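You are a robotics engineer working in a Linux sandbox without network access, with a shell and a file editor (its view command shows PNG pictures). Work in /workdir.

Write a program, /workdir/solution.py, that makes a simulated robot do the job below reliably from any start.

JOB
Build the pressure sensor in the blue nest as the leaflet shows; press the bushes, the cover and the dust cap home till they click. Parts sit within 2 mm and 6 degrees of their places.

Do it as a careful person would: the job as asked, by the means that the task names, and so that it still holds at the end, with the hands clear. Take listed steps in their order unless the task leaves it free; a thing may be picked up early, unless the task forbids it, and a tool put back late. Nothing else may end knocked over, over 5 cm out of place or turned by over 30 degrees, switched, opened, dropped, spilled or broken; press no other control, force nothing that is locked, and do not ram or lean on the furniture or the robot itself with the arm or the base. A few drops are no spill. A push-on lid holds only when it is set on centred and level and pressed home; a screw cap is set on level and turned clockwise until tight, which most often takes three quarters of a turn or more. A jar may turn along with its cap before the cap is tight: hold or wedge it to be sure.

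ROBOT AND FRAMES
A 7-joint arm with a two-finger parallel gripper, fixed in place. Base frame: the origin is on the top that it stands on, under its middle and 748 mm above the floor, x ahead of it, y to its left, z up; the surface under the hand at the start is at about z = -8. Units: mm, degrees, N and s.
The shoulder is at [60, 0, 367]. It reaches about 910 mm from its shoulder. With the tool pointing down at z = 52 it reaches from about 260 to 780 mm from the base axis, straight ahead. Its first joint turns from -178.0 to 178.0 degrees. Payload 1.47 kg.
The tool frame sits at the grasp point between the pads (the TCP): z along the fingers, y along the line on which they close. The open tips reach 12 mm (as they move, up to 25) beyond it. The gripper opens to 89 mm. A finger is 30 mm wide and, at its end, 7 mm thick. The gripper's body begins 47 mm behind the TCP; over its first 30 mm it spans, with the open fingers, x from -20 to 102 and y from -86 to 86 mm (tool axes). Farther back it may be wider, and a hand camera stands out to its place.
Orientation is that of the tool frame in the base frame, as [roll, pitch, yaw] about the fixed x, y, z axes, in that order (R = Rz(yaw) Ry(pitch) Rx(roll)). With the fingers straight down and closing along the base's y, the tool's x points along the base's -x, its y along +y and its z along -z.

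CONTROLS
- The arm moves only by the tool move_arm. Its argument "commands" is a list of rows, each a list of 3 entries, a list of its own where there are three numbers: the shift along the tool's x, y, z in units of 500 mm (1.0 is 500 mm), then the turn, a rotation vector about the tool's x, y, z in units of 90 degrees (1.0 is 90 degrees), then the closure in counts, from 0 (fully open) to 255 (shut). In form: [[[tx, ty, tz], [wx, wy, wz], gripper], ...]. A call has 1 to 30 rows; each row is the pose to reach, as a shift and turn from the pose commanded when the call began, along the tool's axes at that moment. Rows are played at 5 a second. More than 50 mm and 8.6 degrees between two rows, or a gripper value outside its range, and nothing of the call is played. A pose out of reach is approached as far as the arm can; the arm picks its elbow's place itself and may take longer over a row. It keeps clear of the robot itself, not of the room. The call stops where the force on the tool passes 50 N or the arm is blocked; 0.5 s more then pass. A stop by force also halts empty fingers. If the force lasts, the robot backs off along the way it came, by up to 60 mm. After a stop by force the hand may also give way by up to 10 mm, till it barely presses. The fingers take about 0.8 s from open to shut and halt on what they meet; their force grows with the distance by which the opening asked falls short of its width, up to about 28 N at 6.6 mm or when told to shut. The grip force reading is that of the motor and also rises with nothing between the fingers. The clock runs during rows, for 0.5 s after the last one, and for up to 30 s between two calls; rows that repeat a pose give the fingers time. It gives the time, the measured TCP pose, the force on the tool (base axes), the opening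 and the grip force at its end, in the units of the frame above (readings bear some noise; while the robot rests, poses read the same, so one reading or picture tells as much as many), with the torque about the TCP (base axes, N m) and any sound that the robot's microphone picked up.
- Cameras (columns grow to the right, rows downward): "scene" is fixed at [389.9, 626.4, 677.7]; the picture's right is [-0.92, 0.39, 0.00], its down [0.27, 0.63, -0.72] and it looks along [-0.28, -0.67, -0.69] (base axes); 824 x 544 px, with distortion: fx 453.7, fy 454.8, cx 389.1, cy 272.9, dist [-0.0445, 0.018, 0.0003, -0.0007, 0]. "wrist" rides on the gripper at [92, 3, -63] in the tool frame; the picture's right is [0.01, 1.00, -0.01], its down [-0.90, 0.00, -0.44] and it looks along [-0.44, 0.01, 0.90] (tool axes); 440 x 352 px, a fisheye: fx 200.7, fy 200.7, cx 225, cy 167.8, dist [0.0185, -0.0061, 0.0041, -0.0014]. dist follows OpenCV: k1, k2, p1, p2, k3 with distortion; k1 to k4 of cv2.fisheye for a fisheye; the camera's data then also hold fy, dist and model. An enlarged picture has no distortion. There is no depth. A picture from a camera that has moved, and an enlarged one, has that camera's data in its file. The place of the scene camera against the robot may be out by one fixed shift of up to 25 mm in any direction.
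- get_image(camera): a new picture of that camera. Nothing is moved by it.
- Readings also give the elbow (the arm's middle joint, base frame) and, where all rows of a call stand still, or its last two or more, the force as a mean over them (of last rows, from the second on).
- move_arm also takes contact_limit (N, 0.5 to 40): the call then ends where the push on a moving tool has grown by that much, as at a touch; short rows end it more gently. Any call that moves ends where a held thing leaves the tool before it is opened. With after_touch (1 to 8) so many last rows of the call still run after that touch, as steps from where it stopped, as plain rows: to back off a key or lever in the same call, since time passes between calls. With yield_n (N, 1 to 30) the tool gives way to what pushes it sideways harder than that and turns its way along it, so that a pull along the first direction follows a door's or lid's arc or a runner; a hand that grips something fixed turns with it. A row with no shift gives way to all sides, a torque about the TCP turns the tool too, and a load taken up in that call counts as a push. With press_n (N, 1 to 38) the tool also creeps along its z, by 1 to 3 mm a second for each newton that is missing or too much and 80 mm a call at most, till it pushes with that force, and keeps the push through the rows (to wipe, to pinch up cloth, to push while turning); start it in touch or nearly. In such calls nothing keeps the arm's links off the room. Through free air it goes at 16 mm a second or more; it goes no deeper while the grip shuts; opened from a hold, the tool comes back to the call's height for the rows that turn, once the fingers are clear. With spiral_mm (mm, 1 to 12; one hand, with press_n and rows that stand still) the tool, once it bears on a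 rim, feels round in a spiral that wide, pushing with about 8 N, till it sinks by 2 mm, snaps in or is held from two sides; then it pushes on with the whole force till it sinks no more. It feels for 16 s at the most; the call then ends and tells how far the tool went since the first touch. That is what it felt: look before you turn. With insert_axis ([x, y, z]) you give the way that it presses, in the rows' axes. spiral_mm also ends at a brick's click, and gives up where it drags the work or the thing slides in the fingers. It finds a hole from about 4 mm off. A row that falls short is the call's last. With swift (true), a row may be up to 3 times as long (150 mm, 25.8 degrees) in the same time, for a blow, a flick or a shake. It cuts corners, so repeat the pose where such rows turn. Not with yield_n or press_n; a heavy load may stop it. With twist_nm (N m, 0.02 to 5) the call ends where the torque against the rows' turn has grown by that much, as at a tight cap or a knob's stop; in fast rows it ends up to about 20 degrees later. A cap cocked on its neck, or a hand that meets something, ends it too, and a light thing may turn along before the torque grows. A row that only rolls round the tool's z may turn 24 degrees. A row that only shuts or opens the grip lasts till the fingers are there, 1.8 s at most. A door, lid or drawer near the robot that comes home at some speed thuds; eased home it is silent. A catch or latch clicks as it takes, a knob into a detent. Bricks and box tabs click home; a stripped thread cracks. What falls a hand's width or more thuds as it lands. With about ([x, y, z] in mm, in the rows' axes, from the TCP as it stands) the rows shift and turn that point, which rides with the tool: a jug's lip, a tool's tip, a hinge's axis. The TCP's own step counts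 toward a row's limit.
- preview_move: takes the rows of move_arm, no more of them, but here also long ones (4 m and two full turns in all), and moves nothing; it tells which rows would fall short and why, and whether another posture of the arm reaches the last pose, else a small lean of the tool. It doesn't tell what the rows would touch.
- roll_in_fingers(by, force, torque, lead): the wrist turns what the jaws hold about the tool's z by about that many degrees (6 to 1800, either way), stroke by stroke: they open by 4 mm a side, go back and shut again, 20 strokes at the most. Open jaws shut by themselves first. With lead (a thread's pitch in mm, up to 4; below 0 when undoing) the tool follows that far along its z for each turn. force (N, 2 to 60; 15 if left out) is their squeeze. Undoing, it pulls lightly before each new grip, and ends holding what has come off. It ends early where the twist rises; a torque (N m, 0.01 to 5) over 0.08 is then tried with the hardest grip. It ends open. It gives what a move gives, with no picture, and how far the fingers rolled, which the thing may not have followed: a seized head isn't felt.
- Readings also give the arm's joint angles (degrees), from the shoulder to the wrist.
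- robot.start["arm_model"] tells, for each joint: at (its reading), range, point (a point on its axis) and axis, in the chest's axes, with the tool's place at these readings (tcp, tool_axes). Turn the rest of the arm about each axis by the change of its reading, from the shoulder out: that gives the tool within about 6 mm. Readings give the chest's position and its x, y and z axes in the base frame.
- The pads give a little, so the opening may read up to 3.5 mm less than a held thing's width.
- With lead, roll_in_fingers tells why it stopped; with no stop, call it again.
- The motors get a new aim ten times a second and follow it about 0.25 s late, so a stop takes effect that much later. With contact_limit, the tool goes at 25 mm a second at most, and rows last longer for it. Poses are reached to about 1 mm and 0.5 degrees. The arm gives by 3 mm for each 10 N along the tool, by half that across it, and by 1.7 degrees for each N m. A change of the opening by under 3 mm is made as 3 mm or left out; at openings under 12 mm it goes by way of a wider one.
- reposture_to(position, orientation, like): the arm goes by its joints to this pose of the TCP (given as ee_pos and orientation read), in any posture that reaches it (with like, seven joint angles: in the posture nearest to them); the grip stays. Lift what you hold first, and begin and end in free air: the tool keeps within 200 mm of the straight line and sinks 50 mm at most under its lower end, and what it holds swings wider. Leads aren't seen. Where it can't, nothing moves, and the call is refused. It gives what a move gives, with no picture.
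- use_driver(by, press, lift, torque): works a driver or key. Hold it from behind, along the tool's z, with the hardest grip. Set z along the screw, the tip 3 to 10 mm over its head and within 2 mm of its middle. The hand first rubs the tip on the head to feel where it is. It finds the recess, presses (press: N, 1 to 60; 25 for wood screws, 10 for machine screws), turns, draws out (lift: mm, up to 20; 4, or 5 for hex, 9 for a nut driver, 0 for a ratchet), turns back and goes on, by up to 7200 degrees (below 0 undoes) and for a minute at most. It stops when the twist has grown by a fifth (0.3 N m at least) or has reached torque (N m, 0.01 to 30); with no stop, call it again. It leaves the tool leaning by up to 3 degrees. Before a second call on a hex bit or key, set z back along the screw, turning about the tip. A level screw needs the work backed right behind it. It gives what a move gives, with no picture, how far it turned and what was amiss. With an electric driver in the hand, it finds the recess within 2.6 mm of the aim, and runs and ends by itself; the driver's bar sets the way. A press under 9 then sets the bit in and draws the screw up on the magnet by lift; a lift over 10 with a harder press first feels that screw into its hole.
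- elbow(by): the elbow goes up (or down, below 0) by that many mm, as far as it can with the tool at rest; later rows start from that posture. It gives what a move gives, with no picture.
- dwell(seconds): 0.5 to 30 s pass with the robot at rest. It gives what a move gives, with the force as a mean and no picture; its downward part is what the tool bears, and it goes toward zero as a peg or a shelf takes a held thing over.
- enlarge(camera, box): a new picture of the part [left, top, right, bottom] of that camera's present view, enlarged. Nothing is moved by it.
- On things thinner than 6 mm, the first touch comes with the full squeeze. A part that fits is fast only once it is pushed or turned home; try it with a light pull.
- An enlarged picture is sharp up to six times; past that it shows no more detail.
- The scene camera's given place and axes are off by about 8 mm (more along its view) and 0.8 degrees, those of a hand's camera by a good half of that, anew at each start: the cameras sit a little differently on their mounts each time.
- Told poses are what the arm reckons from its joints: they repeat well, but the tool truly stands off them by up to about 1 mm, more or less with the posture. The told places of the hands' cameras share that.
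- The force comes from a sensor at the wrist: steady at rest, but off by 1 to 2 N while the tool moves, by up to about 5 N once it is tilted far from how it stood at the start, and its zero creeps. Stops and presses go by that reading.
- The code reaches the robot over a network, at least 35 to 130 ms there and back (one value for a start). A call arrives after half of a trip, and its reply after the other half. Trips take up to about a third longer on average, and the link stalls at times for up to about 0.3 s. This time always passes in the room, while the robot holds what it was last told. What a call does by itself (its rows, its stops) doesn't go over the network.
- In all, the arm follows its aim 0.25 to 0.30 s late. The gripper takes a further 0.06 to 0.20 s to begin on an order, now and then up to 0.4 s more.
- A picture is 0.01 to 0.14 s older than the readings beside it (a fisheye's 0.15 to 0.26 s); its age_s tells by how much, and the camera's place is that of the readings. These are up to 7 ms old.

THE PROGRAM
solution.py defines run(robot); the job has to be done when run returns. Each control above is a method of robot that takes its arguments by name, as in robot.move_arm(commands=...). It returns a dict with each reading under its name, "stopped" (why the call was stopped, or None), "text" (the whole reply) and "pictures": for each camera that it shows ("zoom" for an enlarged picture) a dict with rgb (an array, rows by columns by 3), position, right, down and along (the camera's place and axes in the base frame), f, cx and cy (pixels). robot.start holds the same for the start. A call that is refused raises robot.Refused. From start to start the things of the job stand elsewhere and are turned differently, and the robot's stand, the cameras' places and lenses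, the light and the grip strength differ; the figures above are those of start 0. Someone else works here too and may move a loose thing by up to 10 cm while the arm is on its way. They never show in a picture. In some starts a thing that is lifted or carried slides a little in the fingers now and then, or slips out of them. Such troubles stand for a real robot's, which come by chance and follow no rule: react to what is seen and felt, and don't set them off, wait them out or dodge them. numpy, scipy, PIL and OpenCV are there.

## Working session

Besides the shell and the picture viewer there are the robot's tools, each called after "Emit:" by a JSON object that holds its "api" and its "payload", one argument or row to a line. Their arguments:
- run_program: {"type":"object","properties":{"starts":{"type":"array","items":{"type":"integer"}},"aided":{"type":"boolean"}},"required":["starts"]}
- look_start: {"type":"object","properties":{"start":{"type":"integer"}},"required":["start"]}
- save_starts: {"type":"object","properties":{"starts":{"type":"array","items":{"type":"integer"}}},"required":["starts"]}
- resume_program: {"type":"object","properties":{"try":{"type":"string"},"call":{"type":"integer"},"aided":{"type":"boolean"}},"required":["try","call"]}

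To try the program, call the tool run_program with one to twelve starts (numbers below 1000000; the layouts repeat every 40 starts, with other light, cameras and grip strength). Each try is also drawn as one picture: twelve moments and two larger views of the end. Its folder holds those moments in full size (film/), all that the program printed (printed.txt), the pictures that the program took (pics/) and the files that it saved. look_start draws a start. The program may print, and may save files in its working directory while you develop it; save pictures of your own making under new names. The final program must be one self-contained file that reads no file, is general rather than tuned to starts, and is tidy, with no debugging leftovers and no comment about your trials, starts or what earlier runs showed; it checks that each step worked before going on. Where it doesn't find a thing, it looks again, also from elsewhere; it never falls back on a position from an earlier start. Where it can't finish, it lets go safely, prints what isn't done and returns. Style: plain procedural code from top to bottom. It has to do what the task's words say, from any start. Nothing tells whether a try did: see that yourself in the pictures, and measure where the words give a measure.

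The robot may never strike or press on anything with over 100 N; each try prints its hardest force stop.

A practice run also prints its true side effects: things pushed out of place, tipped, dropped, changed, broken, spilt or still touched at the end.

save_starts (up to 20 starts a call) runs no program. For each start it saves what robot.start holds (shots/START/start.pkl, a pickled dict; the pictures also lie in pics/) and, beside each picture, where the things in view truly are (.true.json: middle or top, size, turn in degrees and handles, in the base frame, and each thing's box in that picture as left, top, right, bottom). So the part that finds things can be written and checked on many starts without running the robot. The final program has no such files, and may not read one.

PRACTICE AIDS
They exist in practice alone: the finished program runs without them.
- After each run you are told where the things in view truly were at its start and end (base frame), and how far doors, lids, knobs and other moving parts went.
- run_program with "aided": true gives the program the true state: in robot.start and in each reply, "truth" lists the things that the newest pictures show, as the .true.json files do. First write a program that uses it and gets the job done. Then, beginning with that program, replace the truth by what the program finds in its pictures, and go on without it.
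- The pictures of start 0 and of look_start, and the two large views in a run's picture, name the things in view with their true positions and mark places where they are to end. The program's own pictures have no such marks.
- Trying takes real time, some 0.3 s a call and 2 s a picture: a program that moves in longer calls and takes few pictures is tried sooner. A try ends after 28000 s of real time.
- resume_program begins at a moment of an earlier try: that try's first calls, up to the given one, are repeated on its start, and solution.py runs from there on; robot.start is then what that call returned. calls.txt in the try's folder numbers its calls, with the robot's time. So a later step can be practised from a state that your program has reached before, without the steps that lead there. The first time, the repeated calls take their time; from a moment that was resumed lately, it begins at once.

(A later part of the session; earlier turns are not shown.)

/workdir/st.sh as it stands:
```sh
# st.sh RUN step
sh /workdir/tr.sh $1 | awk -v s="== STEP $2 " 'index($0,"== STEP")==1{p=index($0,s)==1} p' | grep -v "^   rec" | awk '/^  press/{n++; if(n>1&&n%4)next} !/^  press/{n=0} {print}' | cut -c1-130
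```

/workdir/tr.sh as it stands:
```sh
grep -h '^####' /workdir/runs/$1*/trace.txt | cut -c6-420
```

```bash
cd /workdir && sed -n 300,600p src/p6_hand.py
```

```text
def see_held():
    """Fits the held part's pose in the tool to a picture, also where it has slid or swung.  True if it fits."""
    form = held_shape()
    picture = snap(moved(S["tool"] @ S["grasp"], form["middle"]), 0.6 * form["size"] + 8)
    tool = picture["hand"][1]
    pinch = tool @ frame((0, 0, fingertip(S["width"]) - 4))

    def shifted(pose, by):
        return pinch @ frame(by[:3], by[3:]) @ inv(pinch) @ pose

    def fitted(pose, spread, reaches):
        view = (picture, form, functools.partial(shifted, pose), [picture["hand"]])
        return shifted(pose, adjust([view], spread, reaches))

    def best_near(pose, spread):
        fits = [fitted(shifted(pose, (x, y, 0, 0, 0, 0)), spread, (4, 3, 2))
                for x in (-1.2, 0, 1.2) for y in (-0.8, 0, 0.8)]
        return max(fits + [fitted(pose, spread, (14, 10, 6, 4, 3, 2))], key=lambda fit: evidence(picture, form, fit))

    before = tool @ S["grasp"]
    pose = best_near(before, (1, 0.5, 0.3, 0.5, 1, 1))
    guesses = [shifted(before, (0, 0, z, 0, turn, 0)) for z in range(-9, 13, 3) for turn in range(-25, 26, 5)]
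    slide = inv(pinch) @ match(picture, form, guesses, 16, (2, 2, 2, 2, 2, 2))[1] @ inv(before) @ pinch
    slid = best_near(shifted(before, (slide[0, 3], 0, slide[2, 3], 0, turn_of(slide)[1], 0)), (1, 0.5, 1, 0.5, 1.5, 1))
    picture["both"] = [(fit, evidence(picture, form, fit)) for fit in (pose, slid)]  # DEV
    if evidence(picture, form, slid) > 1.15 * evidence(picture, form, pose) and not squashed():
        pose = slid
    share = likeness(picture, form, pose)
    change = inv(pinch) @ pose @ inv(before) @ pinch  # DEV
    print("  held", picture["id"], np.r_[change[:3, 3], turn_of(change)].round(2), round(share, 2))  # DEV
    mark(picture, S["held"], pose)  # DEV
    fits = share > (0.62 if S["held"] == "seal" else 0.45)
    if fits:
        S["grasp"] = inv(tool) @ pose
    return fits


def see_seat(name, seat):
    """The seat as it is seen from here, next to the held part, by a fit of all that it belongs to."""
    names = S["done"] if STEPS[name][0] in ("housing", "board") else STEPS[name][:1]
    pose = S["at"][names[0]]
    form = joined([(shape_of(other), inv(pose) @ S["at"][other]) for other in names])
    others = neighbours(*names) + [(shape_of(name), S["tool"] @ S["grasp"])] * bool(S["held"])
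    picture = snap(moved(seat, (0, 0, STEPS[name][2])), 0.5 * shape_of(name)["size"] + 32)
    seen = fit_upright(picture, form, pose, pose[2, 3], others)
    share = likeness(picture, form, seen, others)
    print("  seat", picture["id"], (S["tool"][:3, :3].T @ (seen - pose)[:3, 3]).round(2), turn_of(seen @ inv(pose))[2].round(2), round(share, 2))  # DEV
    mark(picture, names[0], seen)  # DEV
    return seen @ inv(pose) @ seat if share > 0.3 else seat


def insert(name):
    """Sets the held part into its seat and lets go.  True if it went in."""
    entry, lowest, enough = np.multiply(STEPS[name][2:], S["scale"])
    if squashed():
        # It cannot enter, but it springs back round and drops on as the fingers open.
        lowest, enough = entry + 1, entry + 3
    # Soft parts would be dragged by a search, and fingers on the block's ends would wedge in the housing.
    feeling = name not in STANDS and not (name == "block" and S["grip width"] > 15)
    _, seat = best_seat(name, S["grasp"], S["grip width"])
    if not travel(raised(seat @ inv(S["grasp"]), entry + 28)) or not holding():
        return False
    seen = see_held()
    if lean(seat @ inv(S["grasp"]) @ inv(S["aim"])) > 12 or best_seat(name, S["grasp"], S["grip width"])[0] == np.inf:
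        return False
    glide(raised(seat @ inv(S["grasp"]), entry + 28))
    glide(raised(seat @ inv(S["grasp"]), entry + 4), 5, contact_limit=4)
    for x, y in ((0, 0), (0, 0), (1, 0), (-1, 0), (0, 1), (0, -1)):
        if not holding():
            return False
        seen = see_held() or seen
        tool = see_seat(name, seat) @ inv(S["grasp"]) @ frame((x, y, 0))
        # A part that cannot be made out in the fingers is gripped anew a few times before it is fitted by feel.
        if norm(turn_of(inv(S["aim"]) @ tool)) > 12 or not seen and len(S["tried"]) < 4:
            break
        glide(raised(tool, entry + 2), contact_limit=4)
        glide(raised(tool, lowest), 1.2, contact_limit=3)
        off = inv(tool) @ S["tool"]  # DEV
        print("  down", (x, y), off[:3, 3].round(2), turn_of(off).round(1), S["reply"]["ft_force"])  # DEV
        if holding() and enough < S["tool"][2, 3] - tool[2, 3] < entry + 3 and feeling:
            play([S["aim"]] * 3, press_n=6, spiral_mm=2.5)
            off = inv(tool) @ S["tool"]  # DEV
            print("  spiral", off[:3, 3].round(2), turn_of(off).round(1), S["reply"]["ft_force"])  # DEV
        if not holding():
            return False
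        if S["tool"][2, 3] - tool[2, 3] < enough:
            let_go()
            S["at"][name] = seat
            return True
        glide(raised(S["aim"], max(entry + 4 + tool[2, 3] - S["aim"][2, 3], 4)), 3)
        S["aim"] = S["tool"].copy()
    glide(raised(S["aim"], 24))
    return False


def set_down(place):
    """Sets the held part down on the bench: at this place, or else wherever it can be done."""
    for _ in range(4):
        if not holding():
            return
        if place is not None:
            S["tried"].append(place @ inv(S["grasp"]))
            if travel(raised(S["tried"][-1], LIFT)) and holding():
                see_held()
                tool = place @ inv(S["grasp"])
                if glide(raised(tool, 30), contact_limit=4) and glide(raised(tool, 6), 4, contact_limit=4):
                    glide(raised(tool, 0 if squashed() else -8), 1.2, contact_limit=3)
                if holding():
                    let_go()
                    search_anew(place[:3, 3])
        if holding():
            name, grasp, spots = S["held"], S["grasp"], free_spots(S["held"], S["tool"][:3, 3])
            place = next((place for angle in leans_of(name)
                          for place in places_for(name, grasp, S["grip width"] + 6, angle, spots)), None)


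def drag_clear(name):
    """Draws a part that cannot be gripped where it lies toward the open, under the fingertips."""
    tool, shift = way_out(name) or (None, None)
    print("  drag", shift)  # DEV
    open_to(0)
    if tool is not None and travel(raised(tool, LIFT)):
        S["tried"].append(tool)
        if glide(raised(tool, 12), 4, contact_limit=4) and not glide(raised(tool, -6), 1.2, contact_limit=3):
            glide(raised(S["aim"], -1.2))
            glide(frame(shift) @ S["aim"], 3, contact_limit=15)
        glide(raised(S["aim"], LIFT), 6)


def square_up(name):
    """Nudges the gasket square over its seat between the fingers, across and lengthwise, without squeezing it."""
    seat = seats_of(name)[0]
    for width, headings in ((50.3 * S["scale"], (90, -90)), (64.3 * S["scale"], (0, 180))):
        tool = min((seat @ tool_frame(UP * (2 + fingertip(width)), heading) for heading in headings),
                   key=lambda tool: awkwardness(tool, width, surroundings(name)))
        open_to(width + 20)
        if not travel(raised(tool, 30)):
            return
        play([S["aim"]])
        if glide(see_seat(name, seat) @ inv(seat) @ tool, 2, contact_limit=3):
            for gap in (16, 12, 8, 4, 0, 8):
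                open_to(width + gap)
                print("  square", round(width, 1), S["width"], S["reply"]["gripper_force"], S["reply"]["ft_force"])  # DEV
        glide(raised(S["aim"], 30), 8)
    S["at"][name] = seat


def push(floor, most, clicking):
    """Pushes down, harder and harder, till there is a click or the tool bears firmly at the floor height."""
    outward = moved(spin(bearing(S["aim"][:3, 3] - SHOULDER)), (1, 0, 0))
    start, width, force = S["aim"].copy(), S["width"], 0.0
    origin = S["tool"]  # DEV
    for _ in range(50):
        firm = 14 + 10 * max(S["tool"][2, 3] - floor + 0.3, 0)
        if force > most - 2.5 or (S["seated"] if clicking else force > firm):
            break
        start[2, 3] = S["aim"][2, 3] - GIVE_UP * 3
        play([frame(-GIVE_OUT * (force + 3) * outward) @ start] * 3)
        force = S["reply"]["ft_force"][2]
        print("  press", round(S["tool"][2, 3] - floor, 2), (inv(origin) @ S["tool"])[:2, 3].round(1), S["reply"]["ft_force"], S["seated"], S["width"])  # DEV
        # Fingers that are forced apart beside the stem are wedging on something.
        if "limit" in str(S["reply"]["stopped"]) or width + 1.3 < S["width"] < 25:
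            break
    if not clicking:
        S["seated"] = abs(S["tool"][2, 3] - floor + 0.5) < 1.5
    glide(raised(S["tool"], 0.6), 2)
    if S["reply"]["ft_force"][2] > 2:
        ease_off()
    print("  ease", round(S["tool"][2, 3] - floor, 2), (inv(origin) @ S["tool"])[:2, 3].round(1), S["reply"]["ft_force"], S["width"])  # DEV


def stiffness(tool):
    """What it costs that the arm is folded so tightly that it would not cushion the end of a click."""
    joints = posture(tool)
    return 0 if joints is None else 2 * max(joints[3] - 168, 0)


def press(name):
    """Presses a part that has entered its seat down with the fingertips."""
    seat, pose, clicking = seats_of(name)[0], S["at"][name], kind_of(name) in CLICKING
    top = moved(inv(seat) @ pose, shape_of(name)["corners"])[:, 2].max()
    tipping = bearing(pose[:3, 2] if lean(pose) > 5 else seat[:3, 3] - SHOULDER)
    # On a cocked gasket the fingers go toward the high end, and close to the wall on the high side.
    bias = np.clip(12 * (inv(seat) @ pose)[:3, 2], -1, 1) * (1, -12, 0) * (name == "gasket")
    for height, opening, headings, most in PUSHES[kind_of(name)]:
        height, opening = height * S["scale"], opening * S["scale"]
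        if top < height - 3:
            continue
        tools = [fingertips_on(seat @ tool_frame(UP * height + bias, heading), tilt, opening)
                 for heading in headings for tilt in (0, 12, -12, 20, -20)]
        if name == "seal" and opening:
            # A ring can tip between two fingers, but not toward one of them.
            tools = [tool for tool in tools if abs(wrapped(bearing(tool[:3, 1]) - tipping, 180)) < 16]
        tool = min(tools, key=lambda tool: awkwardness(tool, opening, surroundings(name)) + 20 * slant(tool)
                   + clicking * stiffness(tool))
        clear = max(top, STEPS[name][2] * S["scale"] * bool(opening)) - height + 3
        S["tried"].append(tool)
        open_to(opening)
        if not travel(raised(tool, clear + 17)):
            return
        if glide(raised(tool, clear), 4, contact_limit=4):
            if opening:
                tool = see_seat(name, seat) @ inv(seat) @ tool
                glide(raised(tool, clear - 1))
            glide(raised(tool, -3), 1.2, contact_limit=3)
        push(tool[2, 3], most, clicking)
        open_to(opening and opening + 5)
        glide(raised(S["aim"], 12), 4)
        glide(raised(tool, clear + 20))
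    S["at"][name] = seat


# ---------------------------------------------------------------- the job

def assemble(name):
    """Does one step of the leaflet, looking after each move at what came of it.  True once the part is home."""
    kind, pressed, squared = kind_of(name), 0, False
    S.update(seated=False, tried=[])
    for _ in range(30):
        put_away()
        if not locate(name):
            return False
        seat, off = misfit(name)
        aside, above, askew = norm(off[:2, 3]), off[2, 3], norm(turn_of(off))
        print(name, "misfit", np.round((aside, above, askew), 1), "t", S["reply"]["t"])  # DEV
        home = aside < 2 and -2 < above < 1.4 and askew < 4
        sure = S["seated"] or pressed > 1 or not pressed and kind not in CLICKING
        if home and sure or S["seated"] and kind in CLICKING and max(aside, above) < 3:
            if kind in CLICKING and not S["seated"]:
                print("The " + name + " looks home and bore the full push, but no click was heard.")
            S["at"][name] = seat @ raised(levelled(off), -above)
            return True
        # A gasket with one long side right down cannot pass the wall on its other side.
        level = askew < (33 if kind == "seal" else 25) and (kind != "gasket" or abs(turn_of(off)[1]) < 10.5)
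        squared = kind == "gasket" and not squared and level and aside < 9 and (aside > 1 or askew > 7)
        if squared:
            square_up(name)
            continue
        if level and aside < 3 and above < STEPS[name][2] + 2 and pressed < 2:
            press(name)
            pressed += 1
            continue
        hold, place = plan_for(name) or (None, None)
        point, pressed = middle_of(name), 0
        if hold is None:
            drag_clear(name)
        if hold is None or not pick(name, hold):
            search_anew(point)
            continue
        S["seated"] = False
        if holding() and squashed():
            place = over_stand(place)
        if holding() and (place is not None or not insert(name)):
            set_down(place)
    return False


def build():
    """Does the job.  Gives what kept it from being finished, or None."""
    if not find_nest():
        return "the nest was not found"
    if not find_leaflet():
        return "the leaflet was not found"
    if not calibrate() and not calibrate():
        return "the nest could not be measured"
    search_bench(STEPS)
    find_tray()
    print("FOUND", [name for name in STEPS if name not in S["at"]], S["reply"]["t"])  # DEV
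    # The parts inside come up once more before the cover hides them, in case a later step has disturbed them.
    names = list(STEPS)
    closing = names.index("cover")
    for name in names[:closing] + ["block", "board", "ring"] + names[closing:]:
        S["done"] = [other for other in S["done"] if other != name]
        if not assemble(name):
            return "the " + name + " could not be fitted"
        S["done"].append(name)
    return None


def withdraw():
    """Takes the empty hand up and clear."""
    put_away()
    travel(aloft(S["aim"], 260)[0])
    open_to(WIDE)


def run(robot):
    begin(robot)
    try:
        trouble = build()
    except Exception as error:
        print(_tb.format_exc())  # DEV
        trouble = "the work was broken off by " + repr(error)
    withdraw()
    if trouble:
        left = [name for name in STEPS if name not in S["done"]]
        print("Not done: %s. Still to be fitted: %s." % (trouble, ", ".join(left)))
    else:
        print("The sensor is built.")
```

Emit:
{"api": "run_program", "payload": {
  "starts": [400,401,402,403,404,405,406,407,408,409,410,411]
}}

```text
start 400: the program ran to its end; ended at 877 s after 561 calls; force stops 0; side effects: none; picture: runs/075_start400/film.png
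truly, at the start (base frame, mm): open housing middle [117.0, 282.0, 5.0], turned 3.0 degrees; contact block middle [437.0, 53.0, 2.0], turned 15.0 degrees; circuit board middle [377.0, 358.0, 0.0], turned 43.0 degrees; gel ring middle [576.0, 177.0, 12.0], turned 4.0 degrees; cover gasket middle [652.0, 261.0, 10.0], turned 3.0 degrees; stem seal middle [630.0, 181.0, 10.0], turned -179.0 degrees; stem cover middle [62.0, 382.0, 17.0], turned -80.0 degrees; flanged bush middle [615.0, 126.0, 1.0], turned -106.0 degrees; flanged bush middle [257.0, 72.0, 1.0], turned -156.0 degrees; dust cap middle [627.0, 59.0, 1.0], turned -141.0 degrees; kitting board middle [571.0, 222.0, 2.0], turned 4.0 degrees
truly, at the end (base frame, mm): open housing middle [290.0, 219.0, 18.0], turned -2.0 degrees; cover gasket middle [291.0, 233.0, 24.0], turned -2.0 degrees; stem seal middle [290.0, 233.0, 53.0], turned -151.0 degrees; stem cover middle [291.0, 233.0, 51.0], turned 178.0 degrees; flanged bush middle [334.0, 231.0, 15.0], turned -117.0 degrees; flanged bush middle [248.0, 235.0, 15.0], turned -170.0 degrees; dust cap middle [291.0, 233.0, 71.0], turned -97.0 degrees; kitting board middle [571.0, 222.0, 2.0], turned 4.0 degrees; leaflet middle [191.0, 583.0, 125.0], turned -11.0 degrees
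The sensor is built.
real 1626 cpu 234

start 401: the program ran to its end; ended at 925 s after 569 calls; force stops 0; side effects: none; picture: runs/075_start401/film.png
truly, at the start (base frame, mm): open housing middle [294.0, 65.0, 7.0], turned 129.0 degrees; contact block middle [393.0, -218.0, 4.0], turned 110.0 degrees; circuit board middle [643.0, -92.0, 2.0], turned -101.0 degrees; gel ring middle [596.0, -314.0, 14.0], turned -41.0 degrees; cover gasket middle [707.0, -306.0, 12.0], turned -36.0 degrees; stem seal middle [636.0, -349.0, 12.0], turned 136.0 degrees; stem cover middle [219.0, 225.0, 19.0], turned 176.0 degrees; flanged bush middle [598.0, 5.0, 3.0], turned 36.0 degrees; flanged bush middle [480.0, 25.0, 3.0], turned 39.0 degrees; dust cap middle [605.0, -386.0, 3.0], turned -75.0 degrees; kitting board middle [624.0, -278.0, 4.0], turned -41.0 degrees
truly, at the end (base frame, mm): open housing middle [436.0, -94.0, 20.0], turned -48.0 degrees; cover gasket middle [446.0, -85.0, 26.0], turned 132.0 degrees; stem seal middle [447.0, -85.0, 55.0], turned 148.0 degrees; stem cover middle [447.0, -85.0, 53.0], turned 132.0 degrees; flanged bush middle [475.0, -117.0, 17.0], turned 111.0 degrees; flanged bush middle [418.0, -53.0, 17.0], turned -9.0 degrees; dust cap middle [447.0, -85.0, 72.0], turned -137.0 degrees; leaflet middle [684.0, 108.0, 127.0], turned -50.0 degrees; kitting board middle [624.0, -279.0, 4.0], turned -41.0 degrees
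The sensor is built.
real 1680 cpu 247

start 402: the program ran to its end; ended at 951 s after 554 calls; force stops 0; side effects: none; picture: runs/075_start402/film.png
truly, at the start (base frame, mm): open housing middle [253.0, 123.0, 7.0], turned 142.0 degrees; contact block middle [376.0, 357.0, 3.0], turned -164.0 degrees; circuit board middle [755.0, 319.0, 1.0], turned 167.0 degrees; gel ring middle [565.0, 207.0, 14.0], turned 2.0 degrees; cover gasket middle [644.0, 280.0, 11.0], turned -161.0 degrees; stem seal middle [616.0, 209.0, 11.0], turned 8.0 degrees; stem cover middle [162.0, 357.0, 18.0], turned 10.0 degrees; flanged bush middle [349.0, 76.0, 3.0], turned -177.0 degrees; flanged bush middle [634.0, 102.0, 3.0], turned 147.0 degrees; dust cap middle [386.0, 165.0, 2.0], turned 31.0 degrees; kitting board middle [561.0, 251.0, 3.0], turned 2.0 degrees
truly, at the end (base frame, mm): open housing middle [291.0, 250.0, 19.0], turned -1.0 degrees; cover gasket middle [291.0, 263.0, 25.0], turned 179.0 degrees; stem seal middle [290.0, 263.0, 53.0], turned 31.0 degrees; stem cover middle [291.0, 263.0, 51.0], turned -1.0 degrees; flanged bush middle [250.0, 264.0, 16.0], turned 166.0 degrees; flanged bush middle [332.0, 262.0, 16.0], turned 127.0 degrees; dust cap middle [291.0, 263.0, 70.0], turned 92.0 degrees; leaflet middle [385.0, 574.0, 127.0], turned 0.0 degrees; kitting board middle [561.0, 251.0, 3.0], turned 2.0 degrees
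The sensor is built.
real 1768 cpu 263

start 403: the program ran to its end; ended at 938 s after 557 calls; force stops 0; side effects: none; picture: runs/075_start403/film.png
truly, at the start (base frame, mm): open housing middle [333.0, 357.0, 6.0], turned 43.0 degrees; contact block middle [451.0, 376.0, 3.0], turned 143.0 degrees; circuit board middle [561.0, 387.0, 1.0], turned 166.0 degrees; gel ring middle [572.0, 209.0, 13.0], turned -7.0 degrees; cover gasket middle [667.0, 273.0, 11.0], turned -19.0 degrees; stem seal middle [624.0, 202.0, 11.0], turned -5.0 degrees; stem cover middle [171.0, 224.0, 17.0], turned -96.0 degrees; flanged bush middle [621.0, 35.0, 2.0], turned -76.0 degrees; flanged bush middle [792.0, 189.0, 2.0], turned -27.0 degrees; dust cap middle [561.0, 53.0, 1.0], turned -175.0 degrees; kitting board middle [575.0, 253.0, 2.0], turned -7.0 degrees; leaflet middle [355.0, 583.0, 126.0], turned -10.0 degrees
truly, at the end (base frame, mm): open housing middle [334.0, 239.0, 19.0], turned -1.0 degrees; cover gasket middle [334.0, 253.0, 25.0], turned -1.0 degrees; stem seal middle [333.0, 253.0, 53.0], turned 26.0 degrees; stem cover middle [334.0, 253.0, 52.0], turned -1.0 degrees; flanged bush middle [376.0, 253.0, 16.0], turned -70.0 degrees; flanged bush middle [292.0, 254.0, 16.0], turned -37.0 degrees; dust cap middle [334.0, 253.0, 71.0], turned -130.0 degrees; kitting board middle [575.0, 253.0, 2.0], turned -7.0 degrees; leaflet middle [355.0, 583.0, 126.0], turned -10.0 degrees
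The sensor is built.
real 1771 cpu 268

start 404: the program ran to its end; ended at 905 s after 570 calls; force stops 1, the hardest at 50 N; side effects: none; picture: runs/075_start404/film.png
truly, at the start (base frame, mm): open housing middle [76.0, 306.0, 10.0], turned 87.0 degrees; contact block middle [155.0, 433.0, 7.0], turned 37.0 degrees; circuit board middle [482.0, 118.0, 5.0], turned -115.0 degrees; gel ring middle [562.0, 290.0, 17.0], turned -2.0 degrees; cover gasket middle [645.0, 359.0, 15.0], turned -8.0 degrees; stem seal middle [613.0, 288.0, 15.0], turned 175.0 degrees; stem cover middle [47.0, 430.0, 21.0], turned -107.0 degrees; flanged bush middle [134.0, 374.0, 6.0], turned -152.0 degrees; flanged bush middle [284.0, 418.0, 6.0], turned -70.0 degrees; dust cap middle [357.0, 361.0, 5.0], turned 18.0 degrees; leaflet middle [120.0, 594.0, 130.0], turned -3.0 degrees
truly, at the end (base frame, mm): open housing middle [251.0, 273.0, 22.0], turned 0.0 degrees; cover gasket middle [252.0, 286.0, 28.0], turned 0.0 degrees; stem seal middle [251.0, 287.0, 56.0], turned -154.0 degrees; stem cover middle [251.0, 287.0, 54.0], turned -180.0 degrees; flanged bush middle [210.0, 287.0, 19.0], turned 131.0 degrees; flanged bush middle [293.0, 287.0, 19.0], turned -113.0 degrees; dust cap middle [251.0, 287.0, 72.0], turned 33.0 degrees; leaflet middle [120.0, 594.0, 130.0], turned -3.0 degrees; kitting board middle [563.0, 336.0, 6.0], turned -1.0 degrees
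The sensor is built.
real 1660 cpu 238

start 405: the program ran to its end; ended at 914 s after 560 calls; force stops 0; side effects: none; picture: runs/075_start405/film.png
truly, at the start (base frame, mm): open housing middle [357.0, 8.0, 7.0], turned -169.0 degrees; contact block middle [446.0, -483.0, 3.0], turned 62.0 degrees; circuit board middle [319.0, -388.0, 2.0], turned -36.0 degrees; gel ring middle [502.0, -400.0, 13.0], turned -62.0 degrees; cover gasket middle [597.0, -432.0, 11.0], turned 129.0 degrees; stem seal middle [526.0, -443.0, 11.0], turned -81.0 degrees; stem cover middle [251.0, 87.0, 17.0], turned 127.0 degrees; flanged bush middle [769.0, -275.0, 3.0], turned -114.0 degrees; flanged bush middle [275.0, -283.0, 3.0], turned -158.0 degrees; dust cap middle [551.0, -384.0, 10.0], turned 144.0 degrees; leaflet middle [578.0, 113.0, 127.0], turned -47.0 degrees
truly, at the end (base frame, mm): open housing middle [353.0, -163.0, 19.0], turned -51.0 degrees; cover gasket middle [363.0, -155.0, 24.0], turned 130.0 degrees; stem seal middle [363.0, -155.0, 51.0], turned -59.0 degrees; stem cover middle [363.0, -155.0, 49.0], turned 129.0 degrees; flanged bush middle [388.0, -185.0, 16.0], turned -140.0 degrees; flanged bush middle [338.0, -124.0, 16.0], turned -151.0 degrees; dust cap middle [363.0, -155.0, 67.0], turned 169.0 degrees; leaflet middle [578.0, 113.0, 127.0], turned -47.0 degrees; kitting board middle [538.0, -378.0, 3.0], turned -62.0 degrees
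The sensor is built.
real 1791 cpu 267

start 406: the program ran to its end; ended at 929 s after 575 calls; force stops 0; side effects: none; picture: runs/075_start406/film.png
truly, at the start (base frame, mm): open housing middle [182.0, 114.0, 4.0], turned 14.0 degrees; contact block middle [658.0, 106.0, 0.0], turned 107.0 degrees; circuit board middle [567.0, 77.0, -2.0], turned 91.0 degrees; gel ring middle [606.0, 301.0, 10.0], turned -19.0 degrees; cover gasket middle [712.0, 348.0, 8.0], turned 167.0 degrees; stem seal middle [655.0, 283.0, 8.0], turned 173.0 degrees; stem cover middle [85.0, 349.0, 15.0], turned -137.0 degrees; flanged bush middle [202.0, 270.0, -1.0], turned 69.0 degrees; flanged bush middle [768.0, 221.0, -1.0], turned 131.0 degrees; dust cap middle [568.0, 325.0, 7.0], turned 13.0 degrees; kitting board middle [618.0, 343.0, 0.0], turned -19.0 degrees
truly, at the end (base frame, mm): open housing middle [356.0, 231.0, 16.0], turned 4.0 degrees; cover gasket middle [356.0, 245.0, 22.0], turned 3.0 degrees; stem seal middle [356.0, 244.0, 50.0], turned 176.0 degrees; stem cover middle [355.0, 245.0, 49.0], turned -176.0 degrees; flanged bush middle [313.0, 242.0, 13.0], turned 8.0 degrees; flanged bush middle [397.0, 247.0, 13.0], turned 115.0 degrees; dust cap middle [355.0, 245.0, 68.0], turned 15.0 degrees; kitting board middle [618.0, 343.0, 0.0], turned -19.0 degrees; leaflet middle [319.0, 607.0, 123.0], turned 3.0 degrees
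The sensor is built.
real 1804 cpu 263

start 407: the program ran to its end; ended at 1204 s after 660 calls; force stops 0; side effects: none; picture: runs/075_start407/film.png
truly, at the start (base frame, mm): open housing middle [267.0, 420.0, 12.0], turned -98.0 degrees; contact block middle [409.0, 395.0, 9.0], turned -98.0 degrees; circuit board middle [693.0, 141.0, 7.0], turned 33.0 degrees; gel ring middle [597.0, 245.0, 19.0], turned -5.0 degrees; cover gasket middle [679.0, 314.0, 17.0], turned 13.0 degrees; stem seal middle [647.0, 240.0, 17.0], turned 155.0 degrees; stem cover middle [190.0, 244.0, 23.0], turned -100.0 degrees; flanged bush middle [607.0, 385.0, 8.0], turned 120.0 degrees; flanged bush middle [665.0, 18.0, 8.0], turned 26.0 degrees; dust cap middle [768.0, 436.0, 8.0], turned 7.0 degrees; kitting board middle [599.0, 287.0, 9.0], turned -5.0 degrees; leaflet middle [407.0, 604.0, 132.0], turned 3.0 degrees
truly, at the end (base frame, mm): open housing middle [355.0, 253.0, 24.0], turned -2.0 degrees; cover gasket middle [355.0, 265.0, 30.0], turned -2.0 degrees; stem seal middle [355.0, 265.0, 57.0], turned 168.0 degrees; stem cover middle [355.0, 266.0, 55.0], turned 178.0 degrees; flanged bush middle [315.0, 267.0, 22.0], turned 88.0 degrees; flanged bush middle [396.0, 264.0, 22.0], turned 18.0 degrees; dust cap middle [355.0, 266.0, 74.0], turned 8.0 degrees; kitting board middle [599.0, 288.0, 9.0], turned -5.0 degrees; leaflet middle [407.0, 604.0, 132.0], turned 3.0 degrees
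The sensor is built.
real 2259 cpu 463

start 408: the program ran to its end; ended at 1274 s after 757 calls; force stops 0; side effects: none; picture: runs/075_start408/film.png
truly, at the start (base frame, mm): open housing middle [392.0, -20.0, 7.0], turned -57.0 degrees; contact block middle [809.0, -248.0, 3.0], turned -37.0 degrees; circuit board middle [547.0, -21.0, 1.0], turned 126.0 degrees; gel ring middle [593.0, -356.0, 14.0], turned -64.0 degrees; cover gasket middle [697.0, -394.0, 11.0], turned -68.0 degrees; stem seal middle [616.0, -404.0, 11.0], turned 109.0 degrees; stem cover middle [249.0, 116.0, 18.0], turned -134.0 degrees; flanged bush middle [403.0, -260.0, 2.0], turned -83.0 degrees; flanged bush middle [659.0, -161.0, 2.0], turned -25.0 degrees; dust cap middle [333.0, -328.0, 2.0], turned 28.0 degrees; leaflet middle [759.0, 99.0, 126.0], turned -48.0 degrees
truly, at the end (base frame, mm): open housing middle [466.0, -147.0, 19.0], turned -48.0 degrees; cover gasket middle [476.0, -138.0, 25.0], turned 132.0 degrees; stem seal middle [476.0, -138.0, 54.0], turned 0.0 degrees; stem cover middle [476.0, -138.0, 52.0], turned 132.0 degrees; flanged bush middle [447.0, -106.0, 16.0], turned -103.0 degrees; flanged bush middle [504.0, -170.0, 16.0], turned -59.0 degrees; dust cap middle [476.0, -138.0, 72.0], turned 50.0 degrees; kitting board middle [632.0, -335.0, 3.0], turned -64.0 degrees; leaflet middle [759.0, 99.0, 126.0], turned -48.0 degrees
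The sensor is built.
real 2251 cpu 333

start 409: the program ran to its end; ended at 925 s after 557 calls; force stops 0; side effects: none; picture: runs/075_start409/film.png
truly, at the start (base frame, mm): open housing middle [232.0, 214.0, 3.0], turned 2.0 degrees; contact block middle [349.0, 108.0, 0.0], turned 121.0 degrees; circuit board middle [432.0, 40.0, -2.0], turned 75.0 degrees; gel ring middle [534.0, -252.0, 9.0], turned -33.0 degrees; cover gasket middle [633.0, -239.0, 7.0], turned -41.0 degrees; stem seal middle [573.0, -277.0, 7.0], turned -46.0 degrees; stem cover middle [37.0, 287.0, 13.0], turned -142.0 degrees; flanged bush middle [404.0, -67.0, 0.0], turned -146.0 degrees; flanged bush middle [302.0, -248.0, 0.0], turned 162.0 degrees; dust cap middle [610.0, -43.0, -1.0], turned 40.0 degrees; leaflet middle [605.0, 236.0, 124.0], turned -40.0 degrees
truly, at the end (base frame, mm): open housing middle [318.0, -6.0, 14.0], turned -42.0 degrees; cover gasket middle [326.0, 3.0, 19.0], turned -42.0 degrees; stem seal middle [326.0, 4.0, 44.0], turned -13.0 degrees; stem cover middle [326.0, 3.0, 43.0], turned 138.0 degrees; flanged bush middle [298.0, 28.0, 12.0], turned -169.0 degrees; flanged bush middle [353.0, -21.0, 12.0], turned 157.0 degrees; dust cap middle [326.0, 3.0, 59.0], turned 42.0 degrees; leaflet middle [605.0, 236.0, 124.0], turned -40.0 degrees; kitting board middle [555.0, -218.0, 0.0], turned -33.0 degrees
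The sensor is built.
real 1691 cpu 272

start 410: the program ran to its end; ended at 991 s after 596 calls; force stops 0; side effects: none; picture: runs/075_start410/film.png
truly, at the start (base frame, mm): open housing middle [250.0, 151.0, 9.0], turned 47.0 degrees; contact block middle [406.0, -223.0, 6.0], turned -27.0 degrees; circuit board middle [469.0, 120.0, 4.0], turned -141.0 degrees; gel ring middle [593.0, -147.0, 16.0], turned -59.0 degrees; cover gasket middle [704.0, -175.0, 14.0], turned -43.0 degrees; stem seal middle [620.0, -192.0, 14.0], turned -75.0 degrees; stem cover middle [286.0, 340.0, 20.0], turned 115.0 degrees; flanged bush middle [375.0, 144.0, 5.0], turned -82.0 degrees; flanged bush middle [461.0, -250.0, 5.0], turned -86.0 degrees; dust cap middle [535.0, -75.0, 13.0], turned -35.0 degrees; leaflet middle [671.0, 239.0, 129.0], turned -42.0 degrees
truly, at the end (base frame, mm): open housing middle [395.0, -14.0, 22.0], turned -47.0 degrees; cover gasket middle [405.0, -5.0, 27.0], turned 134.0 degrees; stem seal middle [405.0, -4.0, 55.0], turned -60.0 degrees; stem cover middle [405.0, -4.0, 53.0], turned 133.0 degrees; flanged bush middle [376.0, 26.0, 19.0], turned -158.0 degrees; flanged bush middle [433.0, -35.0, 19.0], turned -104.0 degrees; dust cap middle [405.0, -4.0, 72.0], turned 11.0 degrees; kitting board middle [631.0, -122.0, 5.0], turned -58.0 degrees; leaflet middle [671.0, 239.0, 129.0], turned -42.0 degrees
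The sensor is built.
real 1860 cpu 301

start 411: the program ran to its end; ended at 906 s after 563 calls; force stops 0; side effects: none; picture: runs/075_start411/film.png
truly, at the start (base frame, mm): open housing middle [659.0, 149.0, 10.0], turned 147.0 degrees; contact block middle [322.0, 136.0, 7.0], turned -119.0 degrees; circuit board middle [326.0, 48.0, 5.0], turned -22.0 degrees; gel ring middle [316.0, -69.0, 17.0], turned -147.0 degrees; cover gasket middle [291.0, -178.0, 15.0], turned 32.0 degrees; stem seal middle [272.0, -98.0, 15.0], turned -157.0 degrees; stem cover middle [715.0, 418.0, 21.0], turned -134.0 degrees; flanged bush middle [399.0, -76.0, 15.0], turned 164.0 degrees; flanged bush middle [576.0, 26.0, 6.0], turned -83.0 degrees; dust cap middle [477.0, -9.0, 6.0], turned -117.0 degrees; kitting board middle [342.0, -105.0, 7.0], turned -147.0 degrees; leaflet middle [794.0, 0.0, 130.0], turned -145.0 degrees
truly, at the end (base frame, mm): open housing middle [459.0, 152.0, 23.0], turned -136.0 degrees; cover gasket middle [469.0, 142.0, 29.0], turned 44.0 degrees; stem seal middle [469.0, 143.0, 57.0], turned -115.0 degrees; stem cover middle [469.0, 142.0, 55.0], turned -136.0 degrees; flanged bush middle [438.0, 113.0, 20.0], turned -139.0 degrees; flanged bush middle [499.0, 171.0, 20.0], turned -115.0 degrees; dust cap middle [469.0, 142.0, 74.0], turned -104.0 degrees; kitting board middle [342.0, -105.0, 7.0], turned -147.0 degrees; leaflet middle [794.0, 0.0, 130.0], turned -145.0 degrees
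The sensor is built.
real 1712 cpu 212
```

```bash
cd /workdir && python3 dev/sum.py 075; grep -n "limit\|50 N" runs/075_start404/printed.txt | head; cat dev/sum.py
```

```text
075_start400 L0 OK survey refused5 | block:spiral1 | board:spiral1 | gasket:ease2 | board:end[ 1.1 -0.9  1.4] | cap:spiral1 
075_start401 L1 OK block:at grip2 | gasket:ease2 
075_start402 L2 OK survey refused5 | touch ['2.14'] | board:end[0.6 1.2 0.8] | gasket:ease2 | cap:spiral1 
075_start403 L3 OK block:at grip2 | gasket:ease2 | board:end[ 1.  -1.1  0.1] 
075_start404 L4 OK survey refused10 | bush 2:spiral1,passed its limit1 | block:spiral1 | gasket:ease2 
075_start405 L5 OK survey refused5 | gasket:ease2 | cap:spiral1 
075_start406 L6 OK bush 1:at grip2 | gasket:ease2 | cover:spiral1 
075_start407 L7 OK gasket:at grip3,LOST1,ease2 | cap:at grip2 
075_start408 L8 OK housing:spiral1 | block:at grip2 | board:spiral1 | gasket:at grip2,LOST1,ease4 | seal:at grip3,like0.11 | cap:spiral1 
075_start409 L9 OK survey refused5 | housing:spiral1 | gasket:ease2 
075_start410 L10 OK survey refused6 | gasket:at grip3,LOST2,ease2 
075_start411 L11 OK bush 2:spiral1 | board:spiral1 | gasket:ease2 
# per-run anomalies
exec(open('/workdir/dev/off.py').read())
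import re
for r in runs(*sys.argv[1:]):
    T=open(r+'/trace.txt').read(); out=[]
    parts=re.split(r'#### == STEP ',T)
    if 'REFUSED' in parts[0]: out.append('survey refused%d'%parts[0].count('REFUSED'))
    m=re.search(r'FOUND (\[.*\])',parts[0])
    if not m or m.group(1)!='[]': out.append('unfound '+(m.group(1) if m else '?'))
    m=re.findall(r'TRAY (\S+)',parts[0])
    if not m or float(m[-1])<.55: out.append('tray %s'%m)
    m=re.findall(r'TOUCH (\S+)',parts[0])
    if len(m)!=1 or abs(float(m[0]))>1.2: out.append('touch %s'%m)
    for s in parts[1:]:
        name=s.split(' call')[0]; o=[]
        mis=[np.array(x.split(),float) for x in re.findall(r'misfit \[(.*?)\]',s)]
        for key,lim in (('at grip',1),('  down',1),('spiral \\[',0),('LOST',0),('REFUSED',0),('passed its limit',0),('  ease',2 if name=='seal' else 1),('blocked',0),('short',0),('thud',0)):
            n=len(re.findall(r'^#### .*'+key,s,re.M))
            if n>lim: o.append(key.strip(' \\[')+str(n))
        if kind_of(name) in CLICKING and 'snap' not in s: o.append('NOCLICK')
        if mis and (mis[-1][0]>1.0 or abs(mis[-1][1])>1.0 or mis[-1][2]>2.5): o.append('end%s'%mis[-1])
        F=[float(x) for x in re.findall(r'####   press .*, (\S+)\] ',s)]
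        if F and max(F)>36: o.append('F%.0f'%max(F))
        lo=[float(x) for x in re.findall(r'####   (?:held|seat) .* (\S+)$',s,re.M)]
        if lo and min(lo)<.5: o.append('like%.2f'%min(lo))
        if o: out.append(name+':'+','.join(o))
    P=load(r); last={}
    for p in P:
        for t in p['truth'] or []:
            if t['name'] in NM: last[NM[t['name']]]=(t,[h for h in p['truth'] if h['name']=='open housing'])
    tr=''
    for n,(t,h) in last.items():
        if n in('block','board','ring','gasket','seal') and h:
            H=frame(h[0]['centre'],(0,0,h[0]['yaw']))@frame(-shape_of('housing')['middle'])
            seat={'ring':(0,6,21.6),'seal':(0,0,42.6)}.get(n,STEPS[n][1])
            e=moved(inv(H),t['centre'])-np.multiply(seat,S['scale'])-shape_of(n)['middle']
            if norm(e)>1.1 or t['tilt']%180>2 and t['tilt']<178: tr+=' %s%s/%s'%(n,e.round(1),t['tilt'])
    print(r[14:],'L%d'%(int(r.split('start')[1])%40),'OK' if 'is built' in T else 'FAIL',' | '.join(out),'TRUE'+tr if tr else '')
```

View /workdir/runs/075_start404/film.png

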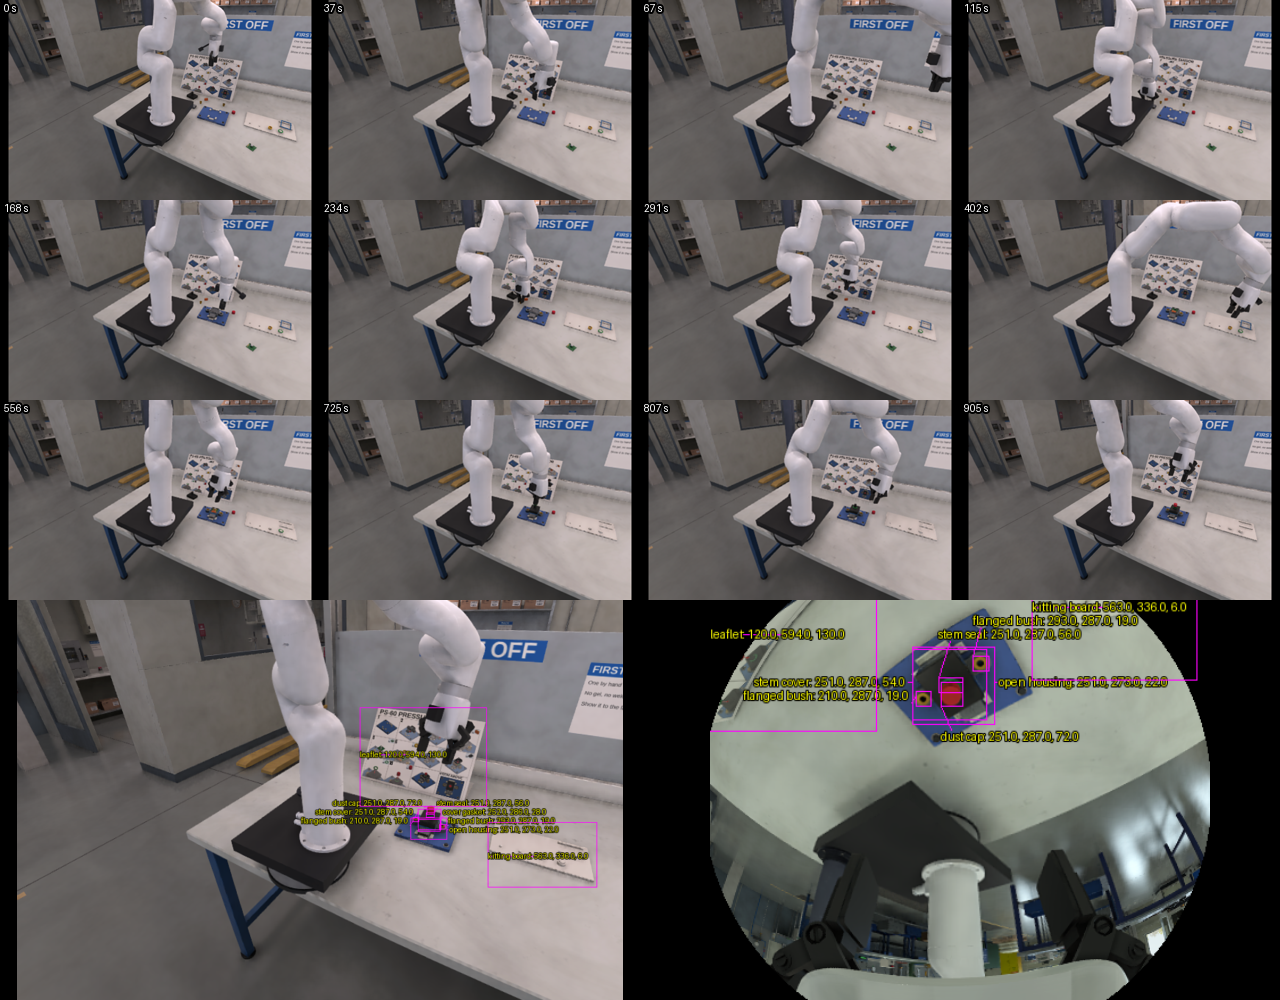

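```bash
cd /workdir && sh st.sh 075_start404 "bush 2" | tail -45 | cut -c1-220; echo; grep -n "REFUSED" runs/075_start404/trace.txt | cut -c1-260 | head -12
```

```text
== STEP bush 2 call 138
  see [39] 0.91 lean 0.0 
bush 2 misfit [115.6 -13.2   0. ] t 217.3
  see [40] 0.93 lean 0.0 
  at grip [-0.3, -0.1, -0.1] 0.07 slant 0
  overlap 0.74
  grip 16.5 16.3 [ 0.1  0.1 -0.1]
  held 41 [ 0.35 -0.34 -0.53 -0.07  0.43 -0.12] 0.83
  held 42 [ 0.16  0.33 -0.12 -0.25  0.15 -0.34] 0.79
  seat 43 [-0.18 -0.3   0.11] -0.03 0.81
  down (0, 0) [  0.02  -0.49 -12.63] [-0.3 -0.  -0.2] [-0.5, -0.2, -0.3]
   ! 161 [211.6, 288.5, 49.6] stopped in row 3: the force on the tool passed its limit at 50 N (the readings are from after the st
  spiral [ 1.03 -0.77 -3.94] [-0.1 -0.   0.1] [-0.3, -0.6, -1.0]
  see [44] 0.98 lean 0.2 
  seat 45 [0.28 0.18 0.13] -0.68 0.78
bush 2 misfit [0.4 1.7 0.7] t 260.1
  press 1.39 [0.2 0. ] [-0.8, -0.9, 2.8] False 0.0
  press 1.19 [-0. -0.] [-0.7, -0.8, 9.7] False 0.0
   ! 180 [210.7, 287.1, 52.5] None snap
  press 0.19 [-0.4 -0.3] [-1.1, -0.5, 14.9] True 0.0
  ease 1.49 [-0.5 -0.5] [-0.5, -0.2, 0.1] 0.0
  see [46] 0.98 lean 0.0 
  seat 47 [ 0.1  -0.12  0.13] -0.55 0.78
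bush 2 misfit [0.1 0.3 0.5] t 286.0

6:####    REFUSED reposture_to it found no way there; nothing moved [241. 151. 117.] [  24.  -14.    2.  177.   98.   30. -151.]
7:####    REFUSED reposture_to it found no way there; nothing moved [241. 151. 117.] [  24.  -14.    2.  177.   98.   30. -151.]
9:####    REFUSED reposture_to it found no way there; nothing moved [241. 151. 117.] [  24.  -14.    2.  177.   98.   30. -151.]
10:####    REFUSED reposture_to it found no way there; nothing moved [268. 173. 230.] [ 20. -48.   2. 178.  50.  44. -98.]
13:####    REFUSED reposture_to it found no way there; nothing moved [241. 151. 117.] [  24.  -14.    2.  177.   98.   30. -151.]
14:####    REFUSED reposture_to it found no way there; nothing moved [243. 172. 136.] [  43.  -20.    2.  178.   80.   17. -117.]
15:####    REFUSED reposture_to it found no way there; nothing moved [243. 172. 136.] [  43.  -20.    2.  178.   80.   17. -117.]
16:####    REFUSED reposture_to it found no way there; nothing moved [257. 184. 150.] [  41.  -21.    1.  176.   70.   18. -108.]
18:####    REFUSED reposture_to it found no way there; nothing moved [243. 172. 136.] [  43.  -20.    2.  178.   80.   17. -117.]
21:####    REFUSED reposture_to it found no way there; nothing moved [243. 172. 136.] [  43.  -20.    2.  178.   80.   17. -117.]
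```

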